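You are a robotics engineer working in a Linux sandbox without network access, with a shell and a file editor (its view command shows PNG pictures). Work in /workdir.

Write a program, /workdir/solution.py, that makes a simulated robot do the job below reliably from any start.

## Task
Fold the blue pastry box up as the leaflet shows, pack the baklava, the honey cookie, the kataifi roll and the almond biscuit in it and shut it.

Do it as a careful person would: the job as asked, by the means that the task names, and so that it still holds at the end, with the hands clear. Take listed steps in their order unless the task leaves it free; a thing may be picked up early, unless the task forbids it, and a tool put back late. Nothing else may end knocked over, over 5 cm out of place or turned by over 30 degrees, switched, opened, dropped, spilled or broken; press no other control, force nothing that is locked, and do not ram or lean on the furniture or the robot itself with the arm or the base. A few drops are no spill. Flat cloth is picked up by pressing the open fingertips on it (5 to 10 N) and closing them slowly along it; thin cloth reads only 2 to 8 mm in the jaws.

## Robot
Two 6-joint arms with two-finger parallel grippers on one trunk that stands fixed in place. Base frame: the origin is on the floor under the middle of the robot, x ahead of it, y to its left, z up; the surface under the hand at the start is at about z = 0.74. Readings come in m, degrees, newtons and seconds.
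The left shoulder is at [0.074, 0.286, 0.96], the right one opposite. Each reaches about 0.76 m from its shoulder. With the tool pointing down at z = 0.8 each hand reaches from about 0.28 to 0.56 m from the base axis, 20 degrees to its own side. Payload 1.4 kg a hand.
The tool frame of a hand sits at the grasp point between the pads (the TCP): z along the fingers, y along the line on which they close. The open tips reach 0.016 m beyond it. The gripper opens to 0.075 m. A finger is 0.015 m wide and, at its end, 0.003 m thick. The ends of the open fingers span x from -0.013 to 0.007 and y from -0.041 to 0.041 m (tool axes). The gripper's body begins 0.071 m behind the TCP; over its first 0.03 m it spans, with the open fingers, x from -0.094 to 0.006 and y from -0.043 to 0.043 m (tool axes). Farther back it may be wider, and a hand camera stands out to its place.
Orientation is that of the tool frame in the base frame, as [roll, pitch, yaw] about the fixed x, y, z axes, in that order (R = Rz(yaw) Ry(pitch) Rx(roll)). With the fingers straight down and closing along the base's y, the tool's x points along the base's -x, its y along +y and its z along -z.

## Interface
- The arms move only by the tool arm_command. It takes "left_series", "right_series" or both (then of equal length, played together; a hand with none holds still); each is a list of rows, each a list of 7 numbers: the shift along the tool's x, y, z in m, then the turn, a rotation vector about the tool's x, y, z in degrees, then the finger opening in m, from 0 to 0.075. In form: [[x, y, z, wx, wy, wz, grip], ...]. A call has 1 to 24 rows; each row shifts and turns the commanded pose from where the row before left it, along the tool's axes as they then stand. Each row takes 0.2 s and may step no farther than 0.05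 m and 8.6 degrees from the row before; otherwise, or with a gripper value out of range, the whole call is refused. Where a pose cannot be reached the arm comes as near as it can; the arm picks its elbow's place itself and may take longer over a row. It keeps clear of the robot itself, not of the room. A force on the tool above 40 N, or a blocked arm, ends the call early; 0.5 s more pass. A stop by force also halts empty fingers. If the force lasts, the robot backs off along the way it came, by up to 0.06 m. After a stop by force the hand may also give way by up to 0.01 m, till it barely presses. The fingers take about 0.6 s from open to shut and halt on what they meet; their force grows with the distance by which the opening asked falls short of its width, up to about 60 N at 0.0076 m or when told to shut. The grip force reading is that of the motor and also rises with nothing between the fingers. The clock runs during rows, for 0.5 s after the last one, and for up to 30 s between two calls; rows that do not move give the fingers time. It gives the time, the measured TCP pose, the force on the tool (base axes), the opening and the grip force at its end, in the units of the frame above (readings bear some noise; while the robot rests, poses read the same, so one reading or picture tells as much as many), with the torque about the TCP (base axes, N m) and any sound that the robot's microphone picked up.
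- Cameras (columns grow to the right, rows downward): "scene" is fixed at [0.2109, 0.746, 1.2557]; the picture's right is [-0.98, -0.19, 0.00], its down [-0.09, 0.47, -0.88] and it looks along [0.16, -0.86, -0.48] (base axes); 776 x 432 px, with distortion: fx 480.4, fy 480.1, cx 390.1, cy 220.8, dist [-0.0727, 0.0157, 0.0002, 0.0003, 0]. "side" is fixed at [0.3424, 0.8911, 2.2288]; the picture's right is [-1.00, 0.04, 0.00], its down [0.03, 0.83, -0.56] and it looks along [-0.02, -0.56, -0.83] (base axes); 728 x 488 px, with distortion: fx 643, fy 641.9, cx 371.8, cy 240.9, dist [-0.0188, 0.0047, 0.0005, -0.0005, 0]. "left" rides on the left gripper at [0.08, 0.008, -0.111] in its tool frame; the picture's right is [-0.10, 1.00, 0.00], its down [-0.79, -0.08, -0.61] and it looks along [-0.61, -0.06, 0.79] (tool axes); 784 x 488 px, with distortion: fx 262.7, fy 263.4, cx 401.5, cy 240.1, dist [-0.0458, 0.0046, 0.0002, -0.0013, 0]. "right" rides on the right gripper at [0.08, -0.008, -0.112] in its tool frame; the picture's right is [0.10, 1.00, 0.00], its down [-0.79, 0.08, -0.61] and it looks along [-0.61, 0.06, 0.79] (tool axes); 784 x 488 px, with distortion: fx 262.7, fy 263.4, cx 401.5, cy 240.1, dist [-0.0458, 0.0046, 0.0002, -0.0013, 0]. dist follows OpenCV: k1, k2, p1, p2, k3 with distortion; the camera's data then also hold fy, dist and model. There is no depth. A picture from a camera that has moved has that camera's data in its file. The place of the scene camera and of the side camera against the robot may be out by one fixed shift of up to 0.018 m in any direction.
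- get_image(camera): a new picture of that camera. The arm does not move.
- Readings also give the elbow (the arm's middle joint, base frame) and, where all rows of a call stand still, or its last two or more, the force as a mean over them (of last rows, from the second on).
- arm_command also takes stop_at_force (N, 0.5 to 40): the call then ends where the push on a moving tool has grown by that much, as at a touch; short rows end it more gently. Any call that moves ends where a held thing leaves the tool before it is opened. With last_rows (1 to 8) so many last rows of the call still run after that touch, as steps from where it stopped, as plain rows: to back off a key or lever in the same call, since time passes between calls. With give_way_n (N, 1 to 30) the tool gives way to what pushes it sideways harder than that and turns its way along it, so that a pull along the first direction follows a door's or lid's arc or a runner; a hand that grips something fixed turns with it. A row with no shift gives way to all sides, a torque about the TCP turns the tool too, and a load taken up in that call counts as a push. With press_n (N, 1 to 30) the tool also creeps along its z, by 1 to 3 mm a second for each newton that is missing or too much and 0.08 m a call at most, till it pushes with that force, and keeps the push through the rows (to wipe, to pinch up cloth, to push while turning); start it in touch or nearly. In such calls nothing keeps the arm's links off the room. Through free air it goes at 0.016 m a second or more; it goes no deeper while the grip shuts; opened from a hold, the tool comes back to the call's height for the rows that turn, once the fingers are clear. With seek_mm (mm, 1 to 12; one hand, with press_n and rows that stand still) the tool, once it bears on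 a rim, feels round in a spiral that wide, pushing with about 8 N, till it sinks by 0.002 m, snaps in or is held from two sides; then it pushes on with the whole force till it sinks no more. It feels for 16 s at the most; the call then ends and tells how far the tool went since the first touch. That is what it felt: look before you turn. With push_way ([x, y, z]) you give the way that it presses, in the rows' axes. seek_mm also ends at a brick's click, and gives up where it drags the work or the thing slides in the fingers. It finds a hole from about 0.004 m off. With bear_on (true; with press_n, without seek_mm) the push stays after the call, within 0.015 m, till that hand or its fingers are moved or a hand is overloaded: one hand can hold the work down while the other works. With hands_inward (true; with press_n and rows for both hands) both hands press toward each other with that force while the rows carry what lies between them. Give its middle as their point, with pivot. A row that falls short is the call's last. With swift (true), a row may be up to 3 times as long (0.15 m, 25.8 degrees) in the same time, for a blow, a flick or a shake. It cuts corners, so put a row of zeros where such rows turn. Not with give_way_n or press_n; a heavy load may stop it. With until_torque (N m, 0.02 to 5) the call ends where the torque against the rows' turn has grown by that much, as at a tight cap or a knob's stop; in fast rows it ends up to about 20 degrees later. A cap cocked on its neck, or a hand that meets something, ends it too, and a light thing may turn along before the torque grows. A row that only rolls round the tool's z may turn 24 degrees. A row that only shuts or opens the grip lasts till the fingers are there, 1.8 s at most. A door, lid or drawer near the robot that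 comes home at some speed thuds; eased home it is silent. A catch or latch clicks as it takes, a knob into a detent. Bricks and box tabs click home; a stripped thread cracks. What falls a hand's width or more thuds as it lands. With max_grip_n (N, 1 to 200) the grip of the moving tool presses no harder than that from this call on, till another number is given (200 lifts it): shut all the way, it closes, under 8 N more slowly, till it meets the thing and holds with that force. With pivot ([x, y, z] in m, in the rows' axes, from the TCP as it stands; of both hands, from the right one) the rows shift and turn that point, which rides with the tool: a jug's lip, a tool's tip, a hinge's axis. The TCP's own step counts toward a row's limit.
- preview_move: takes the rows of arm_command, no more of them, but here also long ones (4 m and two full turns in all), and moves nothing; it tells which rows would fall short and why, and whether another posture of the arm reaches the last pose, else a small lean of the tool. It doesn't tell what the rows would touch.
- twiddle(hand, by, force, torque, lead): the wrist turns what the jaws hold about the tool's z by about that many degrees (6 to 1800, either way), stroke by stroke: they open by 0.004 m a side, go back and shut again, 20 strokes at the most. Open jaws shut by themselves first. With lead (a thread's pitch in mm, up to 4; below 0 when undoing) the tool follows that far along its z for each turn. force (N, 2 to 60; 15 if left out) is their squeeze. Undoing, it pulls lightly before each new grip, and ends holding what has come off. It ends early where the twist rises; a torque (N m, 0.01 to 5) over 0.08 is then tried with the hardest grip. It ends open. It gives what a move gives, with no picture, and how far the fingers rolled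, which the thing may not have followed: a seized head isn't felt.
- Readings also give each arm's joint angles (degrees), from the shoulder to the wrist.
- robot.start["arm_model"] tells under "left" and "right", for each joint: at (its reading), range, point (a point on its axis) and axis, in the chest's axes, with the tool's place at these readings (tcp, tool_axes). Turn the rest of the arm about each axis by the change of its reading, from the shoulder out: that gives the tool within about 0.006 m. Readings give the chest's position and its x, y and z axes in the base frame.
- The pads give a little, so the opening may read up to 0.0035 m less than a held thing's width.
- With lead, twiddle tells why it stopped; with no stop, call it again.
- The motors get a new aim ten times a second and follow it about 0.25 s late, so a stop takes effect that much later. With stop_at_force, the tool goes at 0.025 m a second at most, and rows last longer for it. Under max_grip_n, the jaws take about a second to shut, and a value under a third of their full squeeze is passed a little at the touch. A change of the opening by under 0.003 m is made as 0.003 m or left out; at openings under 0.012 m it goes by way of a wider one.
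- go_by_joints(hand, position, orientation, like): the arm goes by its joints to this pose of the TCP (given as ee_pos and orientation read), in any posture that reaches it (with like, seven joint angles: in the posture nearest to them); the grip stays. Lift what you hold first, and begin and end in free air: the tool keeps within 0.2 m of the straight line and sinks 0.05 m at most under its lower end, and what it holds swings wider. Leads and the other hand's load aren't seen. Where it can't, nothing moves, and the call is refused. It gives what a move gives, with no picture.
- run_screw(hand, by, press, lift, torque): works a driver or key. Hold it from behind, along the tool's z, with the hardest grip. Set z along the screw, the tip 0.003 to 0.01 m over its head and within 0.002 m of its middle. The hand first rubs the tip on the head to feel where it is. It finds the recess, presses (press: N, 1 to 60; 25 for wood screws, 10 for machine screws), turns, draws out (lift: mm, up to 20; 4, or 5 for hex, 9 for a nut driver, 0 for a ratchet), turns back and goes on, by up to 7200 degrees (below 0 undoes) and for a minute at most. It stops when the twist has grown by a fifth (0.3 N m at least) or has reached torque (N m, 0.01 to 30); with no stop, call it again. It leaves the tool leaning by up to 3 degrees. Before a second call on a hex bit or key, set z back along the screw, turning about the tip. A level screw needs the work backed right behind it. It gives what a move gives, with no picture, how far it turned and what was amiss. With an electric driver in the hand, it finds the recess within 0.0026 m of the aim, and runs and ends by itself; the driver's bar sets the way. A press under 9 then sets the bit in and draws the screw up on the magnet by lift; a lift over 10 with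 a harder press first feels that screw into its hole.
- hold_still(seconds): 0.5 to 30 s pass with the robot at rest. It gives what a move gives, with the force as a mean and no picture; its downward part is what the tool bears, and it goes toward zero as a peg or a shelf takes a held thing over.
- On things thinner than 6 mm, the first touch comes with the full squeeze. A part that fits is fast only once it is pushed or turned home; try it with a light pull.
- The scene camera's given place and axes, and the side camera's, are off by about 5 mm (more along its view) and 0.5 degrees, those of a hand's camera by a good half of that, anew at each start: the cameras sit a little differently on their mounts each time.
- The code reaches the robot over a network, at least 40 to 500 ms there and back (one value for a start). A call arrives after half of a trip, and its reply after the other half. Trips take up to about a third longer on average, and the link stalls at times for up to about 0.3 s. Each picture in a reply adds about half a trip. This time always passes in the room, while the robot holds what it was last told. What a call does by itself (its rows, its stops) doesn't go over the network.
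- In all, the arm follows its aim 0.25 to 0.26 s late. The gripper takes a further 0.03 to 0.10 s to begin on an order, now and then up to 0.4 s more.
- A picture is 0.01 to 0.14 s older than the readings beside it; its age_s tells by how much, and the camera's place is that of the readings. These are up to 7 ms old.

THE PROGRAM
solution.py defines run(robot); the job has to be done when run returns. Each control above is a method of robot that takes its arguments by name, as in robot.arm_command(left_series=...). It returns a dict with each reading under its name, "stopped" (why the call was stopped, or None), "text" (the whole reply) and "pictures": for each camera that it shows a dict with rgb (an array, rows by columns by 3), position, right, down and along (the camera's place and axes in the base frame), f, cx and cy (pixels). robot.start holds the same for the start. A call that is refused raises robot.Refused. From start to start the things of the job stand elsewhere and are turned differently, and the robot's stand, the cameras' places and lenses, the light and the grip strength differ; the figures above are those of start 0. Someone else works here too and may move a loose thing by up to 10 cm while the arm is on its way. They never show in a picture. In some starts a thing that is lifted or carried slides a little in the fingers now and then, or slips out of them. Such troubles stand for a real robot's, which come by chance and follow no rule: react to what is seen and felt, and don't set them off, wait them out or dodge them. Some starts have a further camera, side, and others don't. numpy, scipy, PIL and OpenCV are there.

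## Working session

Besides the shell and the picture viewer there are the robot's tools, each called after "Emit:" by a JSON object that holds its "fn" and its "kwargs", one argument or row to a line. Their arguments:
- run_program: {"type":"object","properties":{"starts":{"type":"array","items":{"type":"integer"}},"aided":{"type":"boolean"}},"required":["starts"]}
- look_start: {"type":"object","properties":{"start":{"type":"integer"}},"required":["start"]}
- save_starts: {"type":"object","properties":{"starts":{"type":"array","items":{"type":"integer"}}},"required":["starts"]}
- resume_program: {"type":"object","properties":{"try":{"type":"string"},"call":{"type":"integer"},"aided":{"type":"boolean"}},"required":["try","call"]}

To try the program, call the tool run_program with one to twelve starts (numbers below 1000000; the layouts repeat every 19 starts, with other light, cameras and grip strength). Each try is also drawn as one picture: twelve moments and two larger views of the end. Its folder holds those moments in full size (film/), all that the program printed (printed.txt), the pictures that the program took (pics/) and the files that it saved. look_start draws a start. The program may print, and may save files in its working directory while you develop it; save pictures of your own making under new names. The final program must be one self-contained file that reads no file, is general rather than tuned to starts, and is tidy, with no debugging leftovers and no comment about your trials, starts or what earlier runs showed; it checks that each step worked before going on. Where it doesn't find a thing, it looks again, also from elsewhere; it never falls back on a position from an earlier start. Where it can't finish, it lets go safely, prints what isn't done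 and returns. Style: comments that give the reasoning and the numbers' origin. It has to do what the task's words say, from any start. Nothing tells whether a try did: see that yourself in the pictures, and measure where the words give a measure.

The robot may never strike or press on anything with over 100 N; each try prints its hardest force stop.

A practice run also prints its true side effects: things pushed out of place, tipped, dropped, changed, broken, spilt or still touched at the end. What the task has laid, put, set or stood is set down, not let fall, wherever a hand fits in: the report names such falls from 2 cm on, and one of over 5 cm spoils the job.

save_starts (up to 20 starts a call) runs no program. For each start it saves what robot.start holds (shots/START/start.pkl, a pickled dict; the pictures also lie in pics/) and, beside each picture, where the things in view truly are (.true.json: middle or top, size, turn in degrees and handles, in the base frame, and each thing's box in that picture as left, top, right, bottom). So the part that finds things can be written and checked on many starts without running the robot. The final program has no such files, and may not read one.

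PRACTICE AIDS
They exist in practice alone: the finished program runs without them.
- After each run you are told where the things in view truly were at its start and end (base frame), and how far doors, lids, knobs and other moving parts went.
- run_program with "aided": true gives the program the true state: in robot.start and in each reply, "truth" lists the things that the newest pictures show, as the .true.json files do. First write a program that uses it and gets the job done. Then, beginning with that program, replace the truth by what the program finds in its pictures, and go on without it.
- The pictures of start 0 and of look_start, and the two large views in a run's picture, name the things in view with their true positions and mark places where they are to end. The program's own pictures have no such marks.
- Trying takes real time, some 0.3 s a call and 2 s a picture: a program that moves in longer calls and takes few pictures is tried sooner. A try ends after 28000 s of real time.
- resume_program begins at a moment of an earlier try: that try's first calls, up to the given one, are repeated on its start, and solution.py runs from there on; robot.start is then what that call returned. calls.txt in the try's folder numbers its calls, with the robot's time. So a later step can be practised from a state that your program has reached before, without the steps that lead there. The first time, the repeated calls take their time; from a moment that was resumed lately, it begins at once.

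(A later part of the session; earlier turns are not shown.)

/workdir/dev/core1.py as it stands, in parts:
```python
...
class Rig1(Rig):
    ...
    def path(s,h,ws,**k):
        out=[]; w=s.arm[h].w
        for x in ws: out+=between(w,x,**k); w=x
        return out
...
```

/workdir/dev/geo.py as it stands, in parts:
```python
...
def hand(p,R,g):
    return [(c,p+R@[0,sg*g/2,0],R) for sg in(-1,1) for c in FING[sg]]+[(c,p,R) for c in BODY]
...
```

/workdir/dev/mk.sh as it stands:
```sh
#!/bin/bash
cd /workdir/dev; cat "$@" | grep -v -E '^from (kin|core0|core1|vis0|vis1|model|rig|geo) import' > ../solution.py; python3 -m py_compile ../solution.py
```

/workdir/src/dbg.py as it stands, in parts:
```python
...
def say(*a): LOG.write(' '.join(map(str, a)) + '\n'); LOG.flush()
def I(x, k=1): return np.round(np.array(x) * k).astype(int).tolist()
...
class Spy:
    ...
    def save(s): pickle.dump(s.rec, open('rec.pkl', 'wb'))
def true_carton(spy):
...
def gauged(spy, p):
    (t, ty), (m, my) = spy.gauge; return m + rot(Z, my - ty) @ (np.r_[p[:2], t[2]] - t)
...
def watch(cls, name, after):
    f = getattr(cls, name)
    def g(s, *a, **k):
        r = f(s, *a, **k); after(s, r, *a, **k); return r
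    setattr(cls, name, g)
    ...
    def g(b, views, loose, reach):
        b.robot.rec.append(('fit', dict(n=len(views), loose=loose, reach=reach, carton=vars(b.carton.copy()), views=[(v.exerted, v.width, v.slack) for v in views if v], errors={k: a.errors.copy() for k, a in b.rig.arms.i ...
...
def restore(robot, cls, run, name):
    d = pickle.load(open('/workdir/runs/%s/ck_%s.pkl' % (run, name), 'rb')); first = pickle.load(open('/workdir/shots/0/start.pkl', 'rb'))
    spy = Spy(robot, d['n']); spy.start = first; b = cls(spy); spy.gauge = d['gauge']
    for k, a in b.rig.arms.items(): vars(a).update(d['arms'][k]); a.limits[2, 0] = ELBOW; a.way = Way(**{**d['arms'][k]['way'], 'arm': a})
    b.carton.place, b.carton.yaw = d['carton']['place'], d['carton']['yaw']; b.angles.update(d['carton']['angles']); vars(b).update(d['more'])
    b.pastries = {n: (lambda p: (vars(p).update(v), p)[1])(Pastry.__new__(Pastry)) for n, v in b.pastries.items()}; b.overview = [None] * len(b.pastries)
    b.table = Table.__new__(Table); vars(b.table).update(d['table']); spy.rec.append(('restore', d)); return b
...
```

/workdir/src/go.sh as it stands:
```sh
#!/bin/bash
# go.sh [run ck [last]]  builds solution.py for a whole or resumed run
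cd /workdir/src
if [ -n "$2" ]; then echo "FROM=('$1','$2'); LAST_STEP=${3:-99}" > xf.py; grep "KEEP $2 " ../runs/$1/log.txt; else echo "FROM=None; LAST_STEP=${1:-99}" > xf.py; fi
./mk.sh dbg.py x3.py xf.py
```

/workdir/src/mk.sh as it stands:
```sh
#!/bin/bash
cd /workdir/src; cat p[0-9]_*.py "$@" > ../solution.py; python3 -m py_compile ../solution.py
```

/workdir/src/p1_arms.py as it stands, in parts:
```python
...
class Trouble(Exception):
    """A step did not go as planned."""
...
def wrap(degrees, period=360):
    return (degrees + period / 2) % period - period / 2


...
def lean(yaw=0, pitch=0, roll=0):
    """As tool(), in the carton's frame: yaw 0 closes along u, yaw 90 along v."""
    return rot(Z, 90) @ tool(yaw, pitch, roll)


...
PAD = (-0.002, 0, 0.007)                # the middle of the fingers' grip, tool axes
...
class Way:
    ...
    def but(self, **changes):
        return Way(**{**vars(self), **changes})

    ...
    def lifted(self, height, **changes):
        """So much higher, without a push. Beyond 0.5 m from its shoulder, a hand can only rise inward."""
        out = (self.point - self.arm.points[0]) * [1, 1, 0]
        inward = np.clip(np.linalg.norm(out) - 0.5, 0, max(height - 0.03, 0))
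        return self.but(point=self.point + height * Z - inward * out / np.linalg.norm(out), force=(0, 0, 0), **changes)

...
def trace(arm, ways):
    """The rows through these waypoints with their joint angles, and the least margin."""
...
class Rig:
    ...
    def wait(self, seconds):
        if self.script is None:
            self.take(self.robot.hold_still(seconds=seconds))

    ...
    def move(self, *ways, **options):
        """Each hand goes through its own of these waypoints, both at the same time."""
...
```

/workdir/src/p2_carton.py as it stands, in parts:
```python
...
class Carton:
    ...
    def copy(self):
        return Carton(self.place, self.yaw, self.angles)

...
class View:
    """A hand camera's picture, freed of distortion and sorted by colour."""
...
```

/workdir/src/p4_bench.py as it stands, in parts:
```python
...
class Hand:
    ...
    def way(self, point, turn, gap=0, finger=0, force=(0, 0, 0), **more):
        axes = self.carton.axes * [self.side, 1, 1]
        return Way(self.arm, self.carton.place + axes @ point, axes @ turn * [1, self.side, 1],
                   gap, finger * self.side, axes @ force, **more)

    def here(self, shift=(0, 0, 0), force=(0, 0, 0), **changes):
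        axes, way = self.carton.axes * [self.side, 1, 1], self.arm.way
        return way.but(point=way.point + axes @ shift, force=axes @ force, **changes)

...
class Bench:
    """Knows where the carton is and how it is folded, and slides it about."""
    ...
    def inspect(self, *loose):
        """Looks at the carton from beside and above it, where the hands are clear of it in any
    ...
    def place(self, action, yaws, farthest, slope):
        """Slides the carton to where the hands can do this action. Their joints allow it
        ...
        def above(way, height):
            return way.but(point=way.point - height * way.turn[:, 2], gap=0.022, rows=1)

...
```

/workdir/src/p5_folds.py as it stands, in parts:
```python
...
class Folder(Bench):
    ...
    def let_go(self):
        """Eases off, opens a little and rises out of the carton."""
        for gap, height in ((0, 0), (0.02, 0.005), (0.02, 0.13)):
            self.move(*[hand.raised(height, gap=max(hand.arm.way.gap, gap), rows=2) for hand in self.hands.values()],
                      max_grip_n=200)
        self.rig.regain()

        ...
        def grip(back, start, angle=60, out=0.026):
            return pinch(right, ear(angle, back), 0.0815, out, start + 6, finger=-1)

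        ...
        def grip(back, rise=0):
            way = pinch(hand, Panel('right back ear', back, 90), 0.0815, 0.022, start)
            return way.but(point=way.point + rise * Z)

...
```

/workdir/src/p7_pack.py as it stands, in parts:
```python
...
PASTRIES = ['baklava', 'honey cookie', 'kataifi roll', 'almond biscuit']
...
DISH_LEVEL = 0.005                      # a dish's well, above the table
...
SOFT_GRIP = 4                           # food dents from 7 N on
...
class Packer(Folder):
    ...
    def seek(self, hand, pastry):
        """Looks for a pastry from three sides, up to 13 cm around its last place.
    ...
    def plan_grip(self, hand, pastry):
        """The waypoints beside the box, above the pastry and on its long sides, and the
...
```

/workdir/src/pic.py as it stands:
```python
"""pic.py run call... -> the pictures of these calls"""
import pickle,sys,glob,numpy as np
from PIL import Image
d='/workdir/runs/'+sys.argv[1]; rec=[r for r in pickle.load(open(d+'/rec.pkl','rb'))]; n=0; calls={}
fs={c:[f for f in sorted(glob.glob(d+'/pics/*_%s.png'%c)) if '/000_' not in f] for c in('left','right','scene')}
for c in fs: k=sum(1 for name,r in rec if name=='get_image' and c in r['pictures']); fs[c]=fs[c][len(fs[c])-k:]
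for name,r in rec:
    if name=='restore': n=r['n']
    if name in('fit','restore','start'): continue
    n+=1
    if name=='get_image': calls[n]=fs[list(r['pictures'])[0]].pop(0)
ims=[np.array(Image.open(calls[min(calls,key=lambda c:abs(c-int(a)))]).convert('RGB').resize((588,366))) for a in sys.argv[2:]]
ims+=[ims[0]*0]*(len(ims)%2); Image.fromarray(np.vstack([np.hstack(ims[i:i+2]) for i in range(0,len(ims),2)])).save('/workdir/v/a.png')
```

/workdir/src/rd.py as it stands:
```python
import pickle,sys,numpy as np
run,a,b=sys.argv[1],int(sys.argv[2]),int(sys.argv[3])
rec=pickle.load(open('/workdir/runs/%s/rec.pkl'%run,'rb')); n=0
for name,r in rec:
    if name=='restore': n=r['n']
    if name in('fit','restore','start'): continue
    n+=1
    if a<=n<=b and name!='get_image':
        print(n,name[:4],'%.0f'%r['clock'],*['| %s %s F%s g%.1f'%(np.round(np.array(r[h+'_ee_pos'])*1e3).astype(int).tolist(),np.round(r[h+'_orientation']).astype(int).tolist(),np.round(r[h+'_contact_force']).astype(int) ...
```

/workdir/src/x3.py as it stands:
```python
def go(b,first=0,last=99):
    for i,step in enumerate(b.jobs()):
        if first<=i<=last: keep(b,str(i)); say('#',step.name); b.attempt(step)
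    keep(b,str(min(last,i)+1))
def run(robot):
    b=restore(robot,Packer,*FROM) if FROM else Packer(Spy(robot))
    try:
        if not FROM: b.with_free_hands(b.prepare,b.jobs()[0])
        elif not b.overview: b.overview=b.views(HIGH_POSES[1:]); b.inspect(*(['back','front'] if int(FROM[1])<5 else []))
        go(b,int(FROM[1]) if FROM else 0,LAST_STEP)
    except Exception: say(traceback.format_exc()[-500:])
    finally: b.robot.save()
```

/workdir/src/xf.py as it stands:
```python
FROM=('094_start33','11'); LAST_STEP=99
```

```bash
cd /workdir/runs; cat $(ls -d [0-9]* | tail -1)/log.txt | cut -c1-300
```

```text
 plan [411, -465] yaw -53 tool -53 pitch 28 gap 56 haz 0.00
 find1 345 kat [2, -1] 0 c0.50
kataifi roll 4 [(27.4, 3.9), (27.3, 3.3), (27.3, 3.7), (27.3, 3.5), (27.3, 3.8), (27.3, 4.4)] {'name': 'kataifi roll', 'centre': [0.407, -0.475, 0.802], 'size': [0.054, 0.032, 0.028], 'yaw': -54.0, 'tilt': 0, 'foot_top_z': [0.788, 0.817]}
kataifi roll 12 [(26.6, 6.6), (23.4, 6.7), (23.4, 8.0), (23.4, 7.3), (23.4, 6.7), (23.4, 7.5)] {'name': 'kataifi roll', 'centre': [0.408, -0.477, 0.805], 'size': [0.054, 0.032, 0.028], 'yaw': -54.0, 'tilt': 0, 'foot_top_z': [0.791, 0.819]}
kataifi roll 4 [(26.8, 2.0), (24.0, 5.9), (24.0, 5.5), (24.0, 6.3), (24.0, 5.6), (24.0, 6.2)] {'name': 'kataifi roll', 'centre': [0.408, -0.476, 0.804], 'size': [0.054, 0.032, 0.028], 'yaw': -54.0, 'tilt': 0, 'foot_top_z': [0.79, 0.819]}
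kataifi roll 30 [(15.6, 15.7), (11.2, 26.7), (11.2, 27.0), (11.2, 27.2), (11.2, 26.6), (11.2, 26.9)] {'name': 'kataifi roll', 'centre': [0.407, -0.476, 0.804], 'size': [0.054, 0.032, 0.028], 'yaw': -54.0, 'tilt': 1, 'foot_top_z': [0.79, 0.819]}
kataifi roll 4 [(13.8, 3.2), (13.8, 3.4), (13.8, 2.8), (13.8, 3.4), (13.8, 3.1), (13.8, 3.5)] {'name': 'kataifi roll', 'centre': [0.408, -0.475, 0.804], 'size': [0.054, 0.032, 0.028], 'yaw': -54.0, 'tilt': 0, 'foot_top_z': [0.79, 0.819]}
 plan [465, -413] yaw -49 tool -49 pitch 28 gap 56 haz 0.00
 find1 413 alm [0, -1] -3 c0.39
almond biscuit 4 [(31.6, 11.1), (31.6, 6.6), (31.6, 6.0), (31.6, 6.2), (31.6, 6.4), (31.6, 6.6)] {'name': 'almond biscuit', 'centre': [0.462, -0.424, 0.803], 'size': [0.054, 0.032, 0.028], 'yaw': -48.0, 'tilt': 1, 'foot_top_z': [0.789, 0.817]}
almond biscuit 30 [(28.2, 29.6), (27.8, 26.9), (27.8, 26.8), (27.8, 27.7), (27.8, 27.3), (27.8, 27.5)] {'name': 'almond biscuit', 'centre': [0.461, -0.423, 0.802], 'size': [0.054, 0.032, 0.028], 'yaw': -50.0, 'tilt': 0, 'foot_top_z': [0.788, 0.817]}
almond biscuit 4 [(29.0, 2.8), (29.0, 2.8), (29.0, 2.3), (29.0, 2.9), (29.0, 2.9), (29.0, 2.9)] {'name': 'almond biscuit', 'centre': [0.462, -0.423, 0.804], 'size': [0.054, 0.032, 0.028], 'yaw': -50.0, 'tilt': 1, 'foot_top_z': [0.789, 0.818]}
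```

```bash
cd /workdir/src && cat > x8.py <<'E'

_move=Bench.move
def dmove(b,*ways,**o):
    if b.rig.carrying and DROPS and b.rig.script is None and getattr(b,'dropped',None)!=len(b.filled):
        arm=ways[0].arm; hand=b.hands[arm.side]; path=[w for w,q in trace(arm,[w.but(rows=max(w.rows,6)) for w in ways])[0]]
        us=[abs(((w.point-b.carton.place)@b.carton.axes)[0]) for w in path]
        k=[i for i,u in enumerate(us) if u<DROPS[0]]
        if k:
            b.dropped=len(b.filled); say(' DROP at',I((path[k[0]].point-b.carton.place)@b.carton.axes,1e3)); DROPS.pop(0)
            _move(b,*path[:k[0]+1]); _move(b,hand.here(gap=0.04),hand.here(gap=0.04,rows=2)); _move(b,hand.here(gap=0),hand.here(gap=0,rows=6)); b.wait(1)
            raise Trouble('dev drop')
    return _move(b,*ways,**o)
Bench.move=dmove
def on_insp(b,r,*a):
    T=true_carton(b.robot)
    say('  truth',*['%s %s %d t%s'%(n[:3],I((t['centre']-T.place)@T.axes,1e3),wrap(t['yaw']-T.yaw,180),t['tilt']) for n in PASTRIES for t in [b.robot.truth.get(n)] if t])
watch(Bench,'inspect',on_insp)
E
./go.sh 093_start29 9; echo "DROPS=[0.27,0.128,0.175,0.064]" >> xf.py; ./mk.sh dbg.py x3.py xf.py x8.py
```

```text
KEEP 9 308 t=556
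```

Emit:
{"fn": "resume_program", "kwargs": {
  "try": "093_start29",
  "call": 308,
  "aided": true
}}

```text
start 29: the program ran to its end; ended at 791 s after 172 calls; force stops 0; side effects: none; picture: runs/098_start29/film.png
truly, at the start (base frame, m): blue pastry box middle [0.402, -0.079, 0.741], turned -103.0 degrees; baklava middle [0.374, 0.339, 0.759], turned -45.0 degrees; blue pastry box inside top [0.406, -0.08, 0.742], turned -103.0 degrees; honey cookie middle [0.432, 0.389, 0.759], turned -52.0 degrees; kataifi roll middle [0.513, -0.35, 0.759], turned -148.0 degrees; almond biscuit middle [0.559, -0.41, 0.759], turned -141.0 degrees; blue pastry box right front ear middle [0.299, -0.18, 0.741], turned to -0.0 degrees (shut 90.0, open 0.0); blue pastry box right outer wall middle [0.373, -0.202, 0.741], turned to 0.0 degrees (shut 90.0, open 0.0); blue pastry box right wall top middle [0.367, -0.229, 0.741], turned to 0.0 degrees (shut 90.0, open 0.0); blue pastry box left front ear middle [0.354, 0.057, 0.741], turned to -0.0 degrees (shut 90.0, open 0.0); blue pastry box front wall middle [0.325, -0.062, 0.741], turned to 0.0 degrees (shut 90.0, open 0.0); blue pastry box right inner wall middle [0.361, -0.255, 0.741], turned to 0.0 degrees (shut 90.0, open 0.0); blue pastry box right back ear middle [0.449, -0.215, 0.741], turned to 0.0 degrees (shut 90.0, open 0.0); blue pastry box left wall top middle [0.436, 0.07, 0.741], turned to 0.0 degrees (shut 90.0, open 0.0); blue pastry box left outer wall middle [0.43, 0.044, 0.741], turned to 0.0 degrees (shut 90.0, open 0.0); blue pastry box left inner wall middle [0.442, 0.096, 0.741], turned to 0.0 degrees (shut 90.0, open 0.0)
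truly, at the end (base frame, m): blue pastry box middle [0.415, -0.028, 0.741], turned -90.0 degrees; baklava middle [0.41, 0.037, 0.788], turned -4.0 degrees; blue pastry box inside top [0.419, -0.028, 0.742], turned -90.0 degrees; honey cookie middle [0.4, 0.037, 0.758], turned -4.0 degrees; kataifi roll middle [0.513, -0.35, 0.759], turned -148.0 degrees; almond biscuit middle [0.559, -0.41, 0.759], turned -141.0 degrees; blue pastry box right lid wing middle [0.48, -0.12, 0.847], turned to 94.8 degrees (shut 90.0, open 0.0); blue pastry box left lid wing middle [0.481, 0.062, 0.847], turned to 96.6 degrees (shut 90.0, open 0.0); blue pastry box right wall top middle [0.414, -0.127, 0.791], turned to 88.3 degrees (shut 90.0, open 0.0); blue pastry box left wall top middle [0.415, 0.071, 0.791], turned to 90.2 degrees (shut 90.0, open 0.0); blue pastry box left front ear middle [0.385, 0.071, 0.765], turned to 89.5 degrees (shut 90.0, open 0.0); blue pastry box right front ear middle [0.383, -0.126, 0.765], turned to 89.5 degrees (shut 90.0, open 0.0); blue pastry box right outer wall middle [0.414, -0.129, 0.766], turned to 89.5 degrees (shut 90.0, open 0.0); blue pastry box left outer wall middle [0.415, 0.073, 0.766], turned to 89.5 degrees (shut 90.0, open 0.0); blue pastry box right inner wall middle [0.414, -0.124, 0.767], turned to 91.0 degrees (shut 90.0, open 0.0); blue pastry box left inner wall middle [0.415, 0.068, 0.766], turned to 90.1 degrees (shut 90.0, open 0.0)
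truly, parts that move: blue pastry box right front ear turns from 90 (shut) to 0 (open) degrees: -0 at the start, -33.2 to 172 on the way, 89.5 at the end; blue pastry box right outer wall turns from 90 (shut) to 0 (open) degrees: 0 at the start, 0 to 90.5 on the way, 89.5 at the end; blue pastry box right wall top turns from 90 (shut) to 0 (open) degrees: 0 at the start, -0.2 to 101.4 on the way, 88.3 at the end; blue pastry box left front ear turns from 90 (shut) to 0 (open) degrees: -0 at the start, -33.2 to 172 on the way, 89.5 at the end; blue pastry box front wall turns from 90 (shut) to 0 (open) degrees: 0 at the start, 0 to 151.3 on the way, 89.6 at the end; blue pastry box right inner wall turns from 90 (shut) to 0 (open) degrees: 0 at the start, 0 to 107.5 on the way, 91 at the end; blue pastry box right back ear turns from 90 (shut) to 0 (open) degrees: 0 at the start, 0 to 172 on the way, 89.5 at the end; blue pastry box left wall top turns from 90 (shut) to 0 (open) degrees: 0 at the start, -0.4 to 102.3 on the way, 90.2 at the end
```

```bash
cd /workdir/runs; cat $(ls -d [0-9]* | tail -1)/log.txt | cut -c1-160
```

```text
KEEP 9 308 t=556
# pack the baklava
 plan [382, 333] yaw -52 tool -52 pitch 28 gap 56 haz 0.00
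 find1 311 bak [5, -6] 0 c0.32
 DROP at [-268, -21, 63]
Trouble: dev drop
 look4 329 m801/5 at [411, -8] 0.6 err [0, 0] -0.1  fr90 ba90 li-30 tu59 ro90/90 rt90/88 ri90/91 rfe90/90 rbe90 rw94/95 lo90/90 lt90/89 li90/90 lfe90/90 lbe90 l
  truth bak [-271, -18, 24] -30 t0 hon [-389, 34, 19] -53 t0 kat [352, 94, 19] 30 t0 alm [413, 138, 19] 37 t0
 find3 336 hon [-2, 1] 0 c0.91 | bak [5, -4] 0 c0.18
 plan [395, 259] yaw -30 tool -30 pitch 28 gap 56 haz 0.00
 find1 339 
 find3 346 hon [-1, 0] 0 c0.92 | bak [4, -2] 1 c0.20
 plan [394, 260] yaw -29 tool -29 pitch 28 gap 56 haz 0.00
 find1 349 
 find1 359 bak [-1, -1] 0 c0.89
 in box baklava [-25, 16, 16] -1 0
 look4 368 m794/4 at [411, -9] 0.6 err [0, 0] -0.0  
  truth bak [-25, 16, 16] 0 t0 hon [-389, 34, 19] -53 t0 kat [352, 94, 19] 30 t0 alm [413, 138, 19] 37 t0
KEEP 10 368 t=641
# pack the honey cookie
 plan [439, 379] yaw -51 tool -51 pitch 28 gap 56 haz 0.00
 find1 371 hon [0, 1] 2 c0.82
 DROP at [-120, -10, 92]
Trouble: dev drop
 look4 391 m784/5 at [412, -8] 0.6 err [0, 0] -0.1  
  truth bak [-25, 16, 16] 0 t0 hon [-125, -10, 14] 0 t0 kat [352, 94, 19] 30 t0 alm [413, 138, 19] 37 t0
 find3 398 bak [-1, 0] 0 c0.94 | hon [-8, 8] -28 c0.23
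 plan [392, 125] yaw -28 tool -28 pitch 28 gap 56 haz 0.00
 find1 401 hon [0, 7] 3 c0.28
 find1 411 hon [1, 2] 4 c0.46
 in box honey cookie [-64, -15, 18] -3 90
 look4 420 m824/12 at [416, -36] -1.4 err [-1, 0] -0.1  
  truth bak [-26, 15, 16] 0 t0 hon [-64, -15, 18] -2 t90 kat [320, 100, 19] 32 t0 alm [380, 147, 19] 39 t0
 find3 427 bak [0, 1] -1 c0.92 | hon [2, 0] 4 c0.43
 plan [432, -10] yaw -4 tool -4 pitch 28 gap 44 haz 0.00
 find1 430 bak [3, -2] 0 c0.74
 find1 439 bak [16, -3] 0 c0.63
 in box honey cookie [-65, -15, 18] -4 90
 look4 448 m777/13 at [416, -36] -1.4 err [-1, 0] -0.3  
  truth bak [-65, -5, 48] -3 t0 hon [-65, -15, 18] -3 t90 kat [322, 99, 19] 32 t0 alm [382, 145, 19] 39 t0
 find3 455 bak [7, -13] 0 c0.85
Trouble: a pastry is not to be seen
 look4 464 m778/14 at [416, -36] -1.4 err [-1, 0] -0.2  
  truth bak [-65, -5, 48] -3 t0 hon [-65, -15, 18] -3 t90 kat [322, 99, 19] 32 t0 alm [382, 145, 19] 39 t0
 find3 471 bak [7, -13] 0 c0.84
Trouble: a pastry is not to be seen
 look4 480 m779/15 at [416, -36] -1.4 err [-1, 0] -0.2  
  truth bak [-65, -5, 48] -3 t0 hon [-65, -15, 18] -3 t90 kat [322, 99, 19] 32 t0 alm [382, 145, 19] 39 t0
back (most recent call last):
  File "solution.py", line 1982, in run
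    go(b,int(FROM[1]) if FROM else 0,LAST_STEP)
    ~~^^^^^^^^^^^^^^^^^^^^^^^^^^^^^^^^^^^^^^^^^
  File "solution.py", line 1975, in go
    if first<=i<=last: keep(b,str(i)); say('#',step.name); b.attempt(step)
                                                           ~~~~~~~~~^^^^^^
  File "solution.py", line 1548, in attempt
    raise Trouble('it did not take in five tries')
<run_path>.Trouble: it did not take in five tries
```

```bash
cd /workdir/src && python3 pic.py 098_start29 332 336 339 394 396 398
```

```text
(no output)
```

View /workdir/v/a.png

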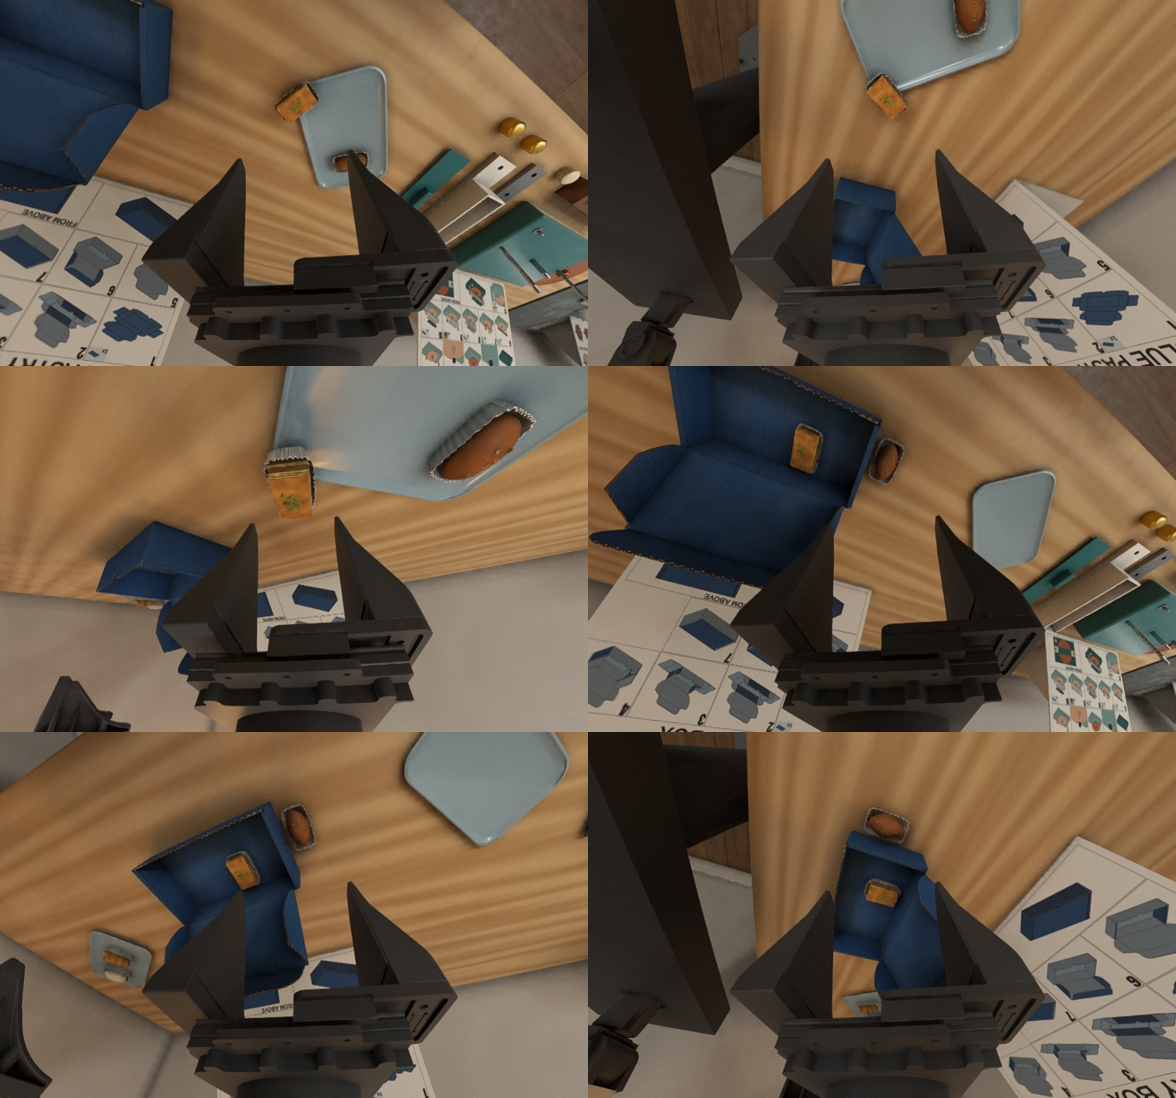

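```bash
cd /workdir/src && cat > x9.py <<'E'

DATA=[]
def dump(b,views,name,kind):
    t=b.robot.truth[name]; g=b.robot.gauge
    DATA.append(dict(name=name,kind=kind,place=np.r_[gauged(b.robot,t['centre'])[:2],b.carton.place[2]+DISH_LEVEL],z=t['centre'][2],yaw=t['yaw']+g[1][1]-g[0][1],tilt=t['tilt'],pastry=dict(vars(b.pastries[name])),
        others={n:gauged(b.robot,b.robot.truth[n]['centre']) for n in PASTRIES if n in b.robot.truth and n!=name},
        views=[dict(rgb=v.rgb,lens=v.lens,place=v.place,axes=v.axes,width=v.width,mount=v.arm.mount) for v in views]))
    say(name,kind,I((DATA[-1]['place']-b.carton.place)@b.carton.axes,1e3),t['centre'][2],t['tilt'])
    pickle.dump(DATA,open('data.pkl','wb'))
def run(robot):
    b=restore(robot,Packer,*FROM); rng=np.random.default_rng(b.robot.n)
    try:
      for k,name in enumerate(PASTRIES):
        pastry=b.pastries[name]; hand=b.hands[-1 if pastry.place[1]>b.carton.place[1] else 1]; arm=hand.arm
        home=pastry.place.copy(); u0,v0,_=(home-b.carton.place)@b.carton.axes; u0=abs(u0)
        for u,v in ((u0-0.07,v0-0.03),(0.19,-0.02),(0.135,-0.015),(0.06,0) if k%2 else (0.02,0.01)):
            b.move(hand.way((0.19,-0.015,0.13),lean(0,25),0.056,spot=PAD))
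            (beside,above,grip),pitch=b.plan_grip(hand,pastry); b.move(above.lifted(0.02),above); dump(b,[View(b.rig,arm)],name,'above')
            if u<0.1: break
            b.move(grip.lifted(0.012,rows=1),grip,max_grip_n=SOFT_GRIP); b.move(grip.but(gap=0,rows=1),grip.but(gap=0)); b.wait(1.5)
            w=hand.way((u,v,0.063),lean(rng.uniform(-10,30)*(u>0.15),28),spot=PAD)
            b.move(above.but(gap=0,rows=3),w); b.move(w.but(gap=0.045),w.but(gap=0.045,rows=3)); pastry.place[:2]=w.point[:2]
            got=[]; global find_pastries; f=find_pastries
            find_pastries=lambda views,m,r:(got.extend(views),[])[1]
            try: b.seek(hand,pastry)
            except Trouble: pass
            find_pastries=f; dump(b,got,name,'seek'); pastry.place,pastry.yaw=DATA[-1]['place'].copy(),DATA[-1]['yaw']
            if DATA[-1]['tilt']>45: break
        b.move(grip.lifted(0.012,rows=1),grip,max_grip_n=SOFT_GRIP); b.move(grip.but(gap=0,rows=1),grip.but(gap=0)); b.wait(1.5)
        w=hand.way((0.2,-0.09+0.13*(k%2),0.022),lean(0,20),spot=PAD); b.move(above.but(gap=0,rows=3),w.lifted(0.06),w); b.move(w.but(gap=0.045),w.but(gap=0.045,rows=3)); pastry.place[:2]=w.point[:2]
        b.let_go(); b.inspect('lid')
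    except Exception: say(traceback.format_exc()[-700:])
    finally: b.robot.save()
E
./go.sh 093_start29 9; ./mk.sh dbg.py x3.py xf.py x9.py
```

```text
KEEP 9 308 t=556
```

Emit:
{"fn": "resume_program", "kwargs": {
  "try": "093_start29",
  "call": 308,
  "aided": true
}}

```text
start 29: the program ran to its end; ended at 952 s after 248 calls; force stops 0; side effects: none; picture: runs/099_start29/film.png
truly, at the start (base frame, m): blue pastry box middle [0.402, -0.079, 0.741], turned -103.0 degrees; baklava middle [0.374, 0.339, 0.759], turned -45.0 degrees; blue pastry box inside top [0.406, -0.08, 0.742], turned -103.0 degrees; honey cookie middle [0.432, 0.389, 0.759], turned -52.0 degrees; kataifi roll middle [0.513, -0.35, 0.759], turned -148.0 degrees; almond biscuit middle [0.559, -0.41, 0.759], turned -141.0 degrees; blue pastry box right front ear middle [0.299, -0.18, 0.741], turned to -0.0 degrees (shut 90.0, open 0.0); blue pastry box right outer wall middle [0.373, -0.202, 0.741], turned to 0.0 degrees (shut 90.0, open 0.0); blue pastry box right wall top middle [0.367, -0.229, 0.741], turned to 0.0 degrees (shut 90.0, open 0.0); blue pastry box left front ear middle [0.354, 0.057, 0.741], turned to -0.0 degrees (shut 90.0, open 0.0); blue pastry box front wall middle [0.325, -0.062, 0.741], turned to 0.0 degrees (shut 90.0, open 0.0); blue pastry box right inner wall middle [0.361, -0.255, 0.741], turned to 0.0 degrees (shut 90.0, open 0.0); blue pastry box right back ear middle [0.449, -0.215, 0.741], turned to 0.0 degrees (shut 90.0, open 0.0); blue pastry box left wall top middle [0.436, 0.07, 0.741], turned to 0.0 degrees (shut 90.0, open 0.0); blue pastry box left outer wall middle [0.43, 0.044, 0.741], turned to 0.0 degrees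 (shut 90.0, open 0.0); blue pastry box left inner wall middle [0.442, 0.096, 0.741], turned to 0.0 degrees (shut 90.0, open 0.0)
truly, at the end (base frame, m): blue pastry box middle [0.411, -0.009, 0.741], turned -88.0 degrees; baklava middle [0.312, 0.199, 0.754], turned 1.0 degrees; blue pastry box inside top [0.415, -0.009, 0.742], turned -88.0 degrees; honey cookie middle [0.437, 0.197, 0.754], turned 2.0 degrees; kataifi roll middle [0.325, -0.215, 0.754], turned -178.0 degrees; almond biscuit middle [0.457, -0.205, 0.754], turned -178.0 degrees; blue pastry box left lid wing middle [0.473, 0.083, 0.847], turned to 98.8 degrees (shut 90.0, open 0.0); blue pastry box right lid wing middle [0.48, -0.097, 0.847], turned to 94.9 degrees (shut 90.0, open 0.0); blue pastry box right wall top middle [0.415, -0.108, 0.791], turned to 88.4 degrees (shut 90.0, open 0.0); blue pastry box left wall top middle [0.407, 0.09, 0.791], turned to 89.0 degrees (shut 90.0, open 0.0); blue pastry box right outer wall middle [0.415, -0.11, 0.766], turned to 89.5 degrees (shut 90.0, open 0.0); blue pastry box left outer wall middle [0.407, 0.092, 0.766], turned to 89.5 degrees (shut 90.0, open 0.0); blue pastry box right inner wall middle [0.415, -0.105, 0.767], turned to 91.1 degrees (shut 90.0, open 0.0); blue pastry box left inner wall middle [0.408, 0.087, 0.767], turned to 90.3 degrees (shut 90.0, open 0.0); blue pastry box left back ear middle [0.438, 0.091, 0.765], turned to 89.5 degrees (shut 90.0, open 0.0); blue pastry box right back ear middle [0.446, -0.106, 0.765], turned to 89.5 degrees (shut 90.0, open 0.0)
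truly, parts that move: blue pastry box right front ear turns from 90 (shut) to 0 (open) degrees: -0 at the start, -0 to 89.5 on the way, 89.5 at the end; blue pastry box right outer wall turns from 90 (shut) to 0 (open) degrees: 0 at the start, 0 to 89.5 on the way, 89.5 at the end; blue pastry box right wall top turns from 90 (shut) to 0 (open) degrees: 0 at the start, 0 to 88.4 on the way, 88.4 at the end; blue pastry box left front ear turns from 90 (shut) to 0 (open) degrees: -0 at the start, -0 to 89.5 on the way, 89.5 at the end; blue pastry box front wall turns from 90 (shut) to 0 (open) degrees: 0 at the start, 0 to 89.6 on the way, 89.6 at the end; blue pastry box right inner wall turns from 90 (shut) to 0 (open) degrees: 0 at the start, 0 to 91.1 on the way, 91.1 at the end; blue pastry box right back ear turns from 90 (shut) to 0 (open) degrees: 0 at the start, 0 to 89.5 on the way, 89.5 at the end; blue pastry box left wall top turns from 90 (shut) to 0 (open) degrees: 0 at the start, 0 to 89.1 on the way, 89 at the end
```

```bash
cd /workdir/runs; cat $(ls -d [0-9]* | tail -1)/log.txt | grep -v "plan\|above" | cut -c1-110; cd ../src; ./go.sh 094_start35 9; ./mk.sh dbg.py x3.py xf.py x9.py
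```

```text
baklava seek [-258, -56, 5] 0.759 31
baklava seek [-203, -19, 5] 0.754 0
baklava seek [-138, -13, 5] 0.754 0
 look4 370 m802/5 at [412, -12] 1.2 err [0, 0] 0.0  fr90 ba90 li-30 tu60 ro90/90 rt90/88 ri90/91 rfe90 rbe90/9
honey cookie seek [-324, 2, 5] 0.762 5
honey cookie seek [-186, -24, 5] 0.754 0
honey cookie seek [-144, 24, 5] 0.754 0
 look4 432 m788/3 at [413, -16] 1.2 err [0, 0] -0.0  
kataifi roll seek [273, 56, 5] 0.754 0
kataifi roll seek [194, -22, 5] 0.754 0
kataifi roll seek [142, -15, 5] 0.754 0
 look4 494 m800/5 at [413, -16] 1.2 err [0, 0] -0.0  
almond biscuit seek [342, 102, 5] 0.759 0
almond biscuit seek [192, -20, 5] 0.754 0
almond biscuit seek [141, -13, 5] 0.754 0
 look4 556 m792/4 at [413, -16] 1.2 err [0, 0] 0.0  
KEEP 9 296 t=564
```

Emit:
{"fn": "resume_program", "kwargs": {
  "try": "094_start35",
  "call": 296,
  "aided": true
}}

```text
start 35: the program ran to its end; ended at 603 s after 19 calls; force stops 0; side effects: none; picture: runs/100_start35/film.png
truly, at the start (base frame, m): blue pastry box middle [0.383, 0.016, 0.741], turned -63.0 degrees; baklava middle [0.623, 0.359, 0.759], turned -174.0 degrees; blue pastry box inside top [0.387, 0.018, 0.742], turned -63.0 degrees; honey cookie middle [0.626, 0.283, 0.759], turned 179.0 degrees; kataifi roll middle [0.491, -0.395, 0.759], turned -9.0 degrees; almond biscuit middle [0.496, -0.319, 0.759], turned -2.0 degrees; brass thumb nut middle [0.32, 0.585, 0.752], turned -90.0 degrees; brass thumb nut middle [0.32, 0.65, 0.752], turned -90.0 degrees; hopper lid middle [0.49, 0.555, 0.754], turned 0.0 degrees; oblong sweet dish middle [0.493, -0.357, 0.745], turned -4.0 degrees; blue pastry box left inner wall middle [0.302, 0.177, 0.741], turned to 0.0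 degrees (shut 90.0, open 0.0); white batter hopper middle [0.515, 0.64, 0.768], turned 0.0 degrees; blue pastry box left wall top middle [0.314, 0.153, 0.741], turned to 0.0 degrees (shut 90.0, open 0.0); blue pastry box left back ear middle [0.397, 0.159, 0.741], turned to 0.0 degrees (shut 90.0, open 0.0); blue pastry box left outer wall middle [0.327, 0.129, 0.741], turned to 0.0 degrees (shut 90.0, open 0.0); blue pastry box left lid wing middle [0.475, 0.186, 0.741], turned to 0.0 degrees (shut 90.0, open 0.0)
truly, at the end (base frame, m): blue pastry box middle [0.404, -0.005, 0.741], turned -86.0 degrees; baklava middle [0.588, 0.292, 0.773], turned 177.0 degrees; blue pastry box inside top [0.408, -0.005, 0.742], turned -86.0 degrees; honey cookie middle [0.628, 0.282, 0.759], turned 177.0 degrees; kataifi roll middle [0.491, -0.395, 0.759], turned -9.0 degrees; almond biscuit middle [0.496, -0.319, 0.759], turned -2.0 degrees; blue pastry box left front ear middle [0.366, 0.091, 0.765], turned to 89.5 degrees (shut 90.0, open 0.0); blue pastry box left outer wall middle [0.396, 0.096, 0.766], turned to 89.5 degrees (shut 90.0, open 0.0); blue pastry box left wall top middle [0.396, 0.093, 0.791], turned to 90.3 degrees (shut 90.0, open 0.0); blue pastry box left inner wall middle [0.397, 0.091, 0.766], turned to 89.1 degrees (shut 90.0, open 0.0); blue pastry box left back ear middle [0.427, 0.095, 0.765], turned to 89.5 degrees (shut 90.0, open 0.0); blue pastry box right wall top middle [0.412, -0.104, 0.791], turned to 90.9 degrees (shut 90.0, open 0.0); blue pastry box right lid wing middle [0.478, -0.09, 0.847], turned to 97.8 degrees (shut 90.0, open 0.0); blue pastry box right front ear middle [0.381, -0.106, 0.765], turned to 89.5 degrees (shut 90.0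, open 0.0); blue pastry box right outer wall middle [0.412, -0.106, 0.766], turned to 89.5 degrees (shut 90.0, open 0.0); blue pastry box left lid wing middle [0.464, 0.09, 0.847], turned to 98.2 degrees (shut 90.0, open 0.0)
truly, parts that move: blue pastry box left inner wall turns from 90 (shut) to 0 (open) degrees: 0 at the start, 0 to 105.2 on the way, 89.1 at the end; blue pastry box left wall top turns from 90 (shut) to 0 (open) degrees: 0 at the start, 0 to 102 on the way, 90.3 at the end; blue pastry box left back ear turns from 90 (shut) to 0 (open) degrees: 0 at the start, 0 to 172 on the way, 89.5 at the end; blue pastry box left outer wall turns from 90 (shut) to 0 (open) degrees: 0 at the start, 0 to 90.5 on the way, 89.5 at the end; blue pastry box left lid wing turns from 90 (shut) to 0 (open) degrees: 0 at the start, 0 to 172 on the way, 98.2 at the end; blue pastry box right front ear turns from 90 (shut) to 0 (open) degrees: -0 at the start, -34.8 to 172 on the way, 89.5 at the end; blue pastry box left front ear turns from 90 (shut) to 0 (open) degrees: -0 at the start, -34.8 to 172 on the way, 89.5 at the end; blue pastry box right outer wall turns from 90 (shut) to 0 (open) degrees: 0 at the start, -0.1 to 90.6 on the way, 89.5 at the end
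```

```bash
cd /workdir/runs; cat $(ls -d [0-9]* | tail -1)/log.txt | grep -v "plan\|above\|look" | cut -c1-110; cd ../src; ./go.sh 094_start31 9; ./mk.sh dbg.py x3.py xf.py x9.py
```

```text
baklava seek [-283, 203, 5] 0.773 59
Traceback (most recent call last):
  File "solution.py", line 2015, in run
  File "solution.py", line 978, in move
    self.rig.move(*ways, **options)
    ~~~~~~~~~~~~~^^^^^^^^^^^^^^^^^^
  File "solution.py", line 383, in move
    raise Trouble('an arm fell short')
<run_path>.Trouble: an arm fell short

KEEP 9 343 t=558
```

```bash
cd /workdir/src; cat ../runs/100_start35/log.txt | head -8 | cut -c1-200; python3 rd.py 100_start35 297 316 | sed 's/|[^|]*|/|/' | cut -c1-260
```

```text
 plan [624, 359] yaw 5 tool 5 pitch 28 gap 56 haz 0.00
baklava above [-347, 246, 5] 0.759 0
baklava seek [-283, 203, 5] 0.773 59
Traceback (most recent call last):
  File "solution.py", line 2015, in run
    w=hand.way((0.2,-0.09+0.13*(k%2),0.022),lean(0,20),spot=PAD); b.move(above.but(gap=0,rows=3),w.lifted(0.06),w); b.move(w.but(gap=0.045),w.but(gap=0.045,rows=3)); pastry.place[:2]=w.point[:2]
                                                                  ~~~~~~^^^^^^^^^^^^^^^^^^^^^^^^^^^^^^^^^^^^^^^^^^
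  File "solution.py", line 978, in move
297 arm_ 566 | [372, 182, 877] [-178, 25, -174] F[3, 0, 0] g56.2
298 arm_ 570 | [621, 356, 807] [-179, 28, -174] F[-3, 0, 0] g56.2
300 arm_ 572 | [625, 359, 770] [-178, 28, -173] F[0, 0, 1] g56.2
301 arm_ 575 | [623, 359, 766] [-178, 28, -173] F[-3, 0, 1] g30.4
302 hold 578 | [623, 359, 766] [-178, 28, -173] F[-3, -1, 1] g30.4
303 arm_ 580 | [597, 287, 805] [-178, 28, 169] F[7, 1, -1] g30.4
304 arm_ 581 | [598, 286, 807] [-178, 29, 168] F[4, 0, 0] g45.4
305 arm_ 583 | [559, 287, 896] [-179, 29, 168] F[4, 1, 1] g45.4
306 arm_ 585 | [523, 285, 928] [-179, 20, -149] F[-3, 0, -1] g75.0
308 arm_ 588 | [521, 284, 927] [-179, 20, 166] F[-2, 0, -1] g75.0
310 arm_ 591 | [521, 287, 927] [-179, 21, 116] F[-7, -2, -2] g75.0
312 arm_ 595 | [620, 359, 767] [-179, 28, -173] F[-4, -1, 2] g57.0
313 arm_ 596 | [622, 361, 767] [-179, 28, -173] F[-6, -1, 1] g35.0
314 hold 599 | [622, 362, 767] [-179, 28, -173] F[-4, 0, 1] g0.0
315 arm_ 603 | [300, 186, 781] [-179, 19, -174] F[0, 0, 2] g0.0 left hand out of reach, approached as far as the arm can: row 14 (row 14: the arm would meet the robot's body; short by 0.017 m and 0.0 degrees)
```

Emit:
{"fn": "resume_program", "kwargs": {
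  "try": "094_start31",
  "call": 343,
  "aided": true
}}

```text
start 31: the program ran to its end; ended at 818 s after 184 calls; force stops 0; side effects: baklava was let fall 4 cm into its place; honey cookie was let fall 3 cm into its place; picture: runs/101_start31/film.png
truly, at the start (base frame, m): blue pastry box middle [0.355, -0.088, 0.741], turned 73.0 degrees; baklava middle [0.412, 0.285, 0.759], turned -98.0 degrees; blue pastry box inside top [0.351, -0.086, 0.742], turned 73.0 degrees; honey cookie middle [0.486, 0.27, 0.759], turned -105.0 degrees; kataifi roll middle [0.513, -0.38, 0.759], turned -133.0 degrees; almond biscuit middle [0.572, -0.427, 0.759], turned -126.0 degrees; blue pastry box left outer wall middle [0.319, -0.208, 0.741], turned to 0.0 degrees (shut 90.0, open 0.0); blue pastry box left wall top middle [0.311, -0.234, 0.741], turned to 0.0 degrees (shut 90.0, open 0.0); blue pastry box right back ear middle [0.317, 0.051, 0.741], turned to 0.0 degrees (shut 90.0, open 0.0); blue pastry box left inner wall middle [0.303, -0.26, 0.741], turned to 0.0 degrees (shut 90.0, open 0.0); blue pastry box left front ear middle [0.394, -0.226, 0.741], turned to -0.0 degrees (shut 90.0, open 0.0); blue pastry box right wall top middle [0.399, 0.059, 0.741], turned to -0.0 degrees (shut 90.0, open 0.0); blue pastry box right inner wall middle [0.407, 0.085, 0.741], turned to 0.0 degrees (shut 90.0, open 0.0); blue pastry box right outer wall middle [0.392, 0.033, 0.741], turned to -0.0 degrees (shut 90.0, open 0.0); blue pastry box left back ear middle [0.246, -0.182, 0.741], turned to 0.0 degrees (shut 90.0, open 0.0); blue pastry box right lid wing middle [0.236, 0.064, 0.741], turned to 0.0 degrees (shut 90.0, open 0.0)
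truly, at the end (base frame, m): blue pastry box middle [0.416, 0.006, 0.741], turned -92.0 degrees; baklava middle [0.362, 0.169, 0.754], turned 160.0 degrees; blue pastry box inside top [0.42, 0.006, 0.742], turned -92.0 degrees; honey cookie middle [0.459, 0.147, 0.754], turned -175.0 degrees; kataifi roll middle [0.321, -0.205, 0.754], turned -179.0 degrees; almond biscuit middle [0.451, -0.199, 0.754], turned 180.0 degrees; blue pastry box left lid wing middle [0.483, 0.094, 0.847], turned to 97.6 degrees (shut 90.0, open 0.0); blue pastry box right lid wing middle [0.477, -0.086, 0.847], turned to 98.2 degrees (shut 90.0, open 0.0); blue pastry box left wall top middle [0.419, 0.105, 0.791], turned to 88.7 degrees (shut 90.0, open 0.0); blue pastry box right wall top middle [0.412, -0.093, 0.791], turned to 90.2 degrees (shut 90.0, open 0.0); blue pastry box left front ear middle [0.388, 0.106, 0.765], turned to 89.5 degrees (shut 90.0, open 0.0); blue pastry box left outer wall middle [0.419, 0.107, 0.766], turned to 89.5 degrees (shut 90.0, open 0.0); blue pastry box left inner wall middle [0.419, 0.102, 0.767], turned to 90.8 degrees (shut 90.0, open 0.0); blue pastry box right front ear middle [0.382, -0.092, 0.765], turned to 89.5 degrees (shut 90.0, open 0.0); blue pastry box right outer wall middle [0.412, -0.095, 0.766], turned to 89.5 degrees (shut 90.0, open 0.0); blue pastry box right inner wall middle [0.412, -0.09, 0.766], turned to 89.4 degrees (shut 90.0, open 0.0)
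truly, parts that move: blue pastry box left outer wall turns from 90 (shut) to 0 (open) degrees: 0 at the start, 0 to 90.5 on the way, 89.5 at the end; blue pastry box left wall top turns from 90 (shut) to 0 (open) degrees: 0 at the start, -0.2 to 100.9 on the way, 88.7 at the end; blue pastry box right back ear turns from 90 (shut) to 0 (open) degrees: 0 at the start, 0 to 172 on the way, 89.5 at the end; blue pastry box left inner wall turns from 90 (shut) to 0 (open) degrees: 0 at the start, 0 to 107.6 on the way, 90.8 at the end; blue pastry box left front ear turns from 90 (shut) to 0 (open) degrees: -0 at the start, -27.9 to 172 on the way, 89.5 at the end; blue pastry box right wall top turns from 90 (shut) to 0 (open) degrees: -0 at the start, -0.3 to 101.2 on the way, 90.2 at the end; blue pastry box right inner wall turns from 90 (shut) to 0 (open) degrees: 0 at the start, 0 to 107.5 on the way, 89.4 at the end; blue pastry box right outer wall turns from 90 (shut) to 0 (open) degrees: -0 at the start, -0.1 to 90.6 on the way, 89.5 at the end
```

```bash
cd /workdir/runs; cat $(ls -d [0-9]* | tail -1)/log.txt | grep -v "plan\|above\|look" | cut -c1-110
```

```text
baklava seek [-175, -50, 5] 0.754 180
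honey cookie seek [-153, 47, 5] 0.754 180
kataifi roll seek [301, 65, 5] 0.761 15
kataifi roll seek [193, -22, 5] 0.754 0
kataifi roll seek [136, -15, 5] 0.754 0
almond biscuit seek [356, 129, 5] 0.762 6
almond biscuit seek [190, -25, 5] 0.754 0
almond biscuit seek [136, -16, 5] 0.754 0
```

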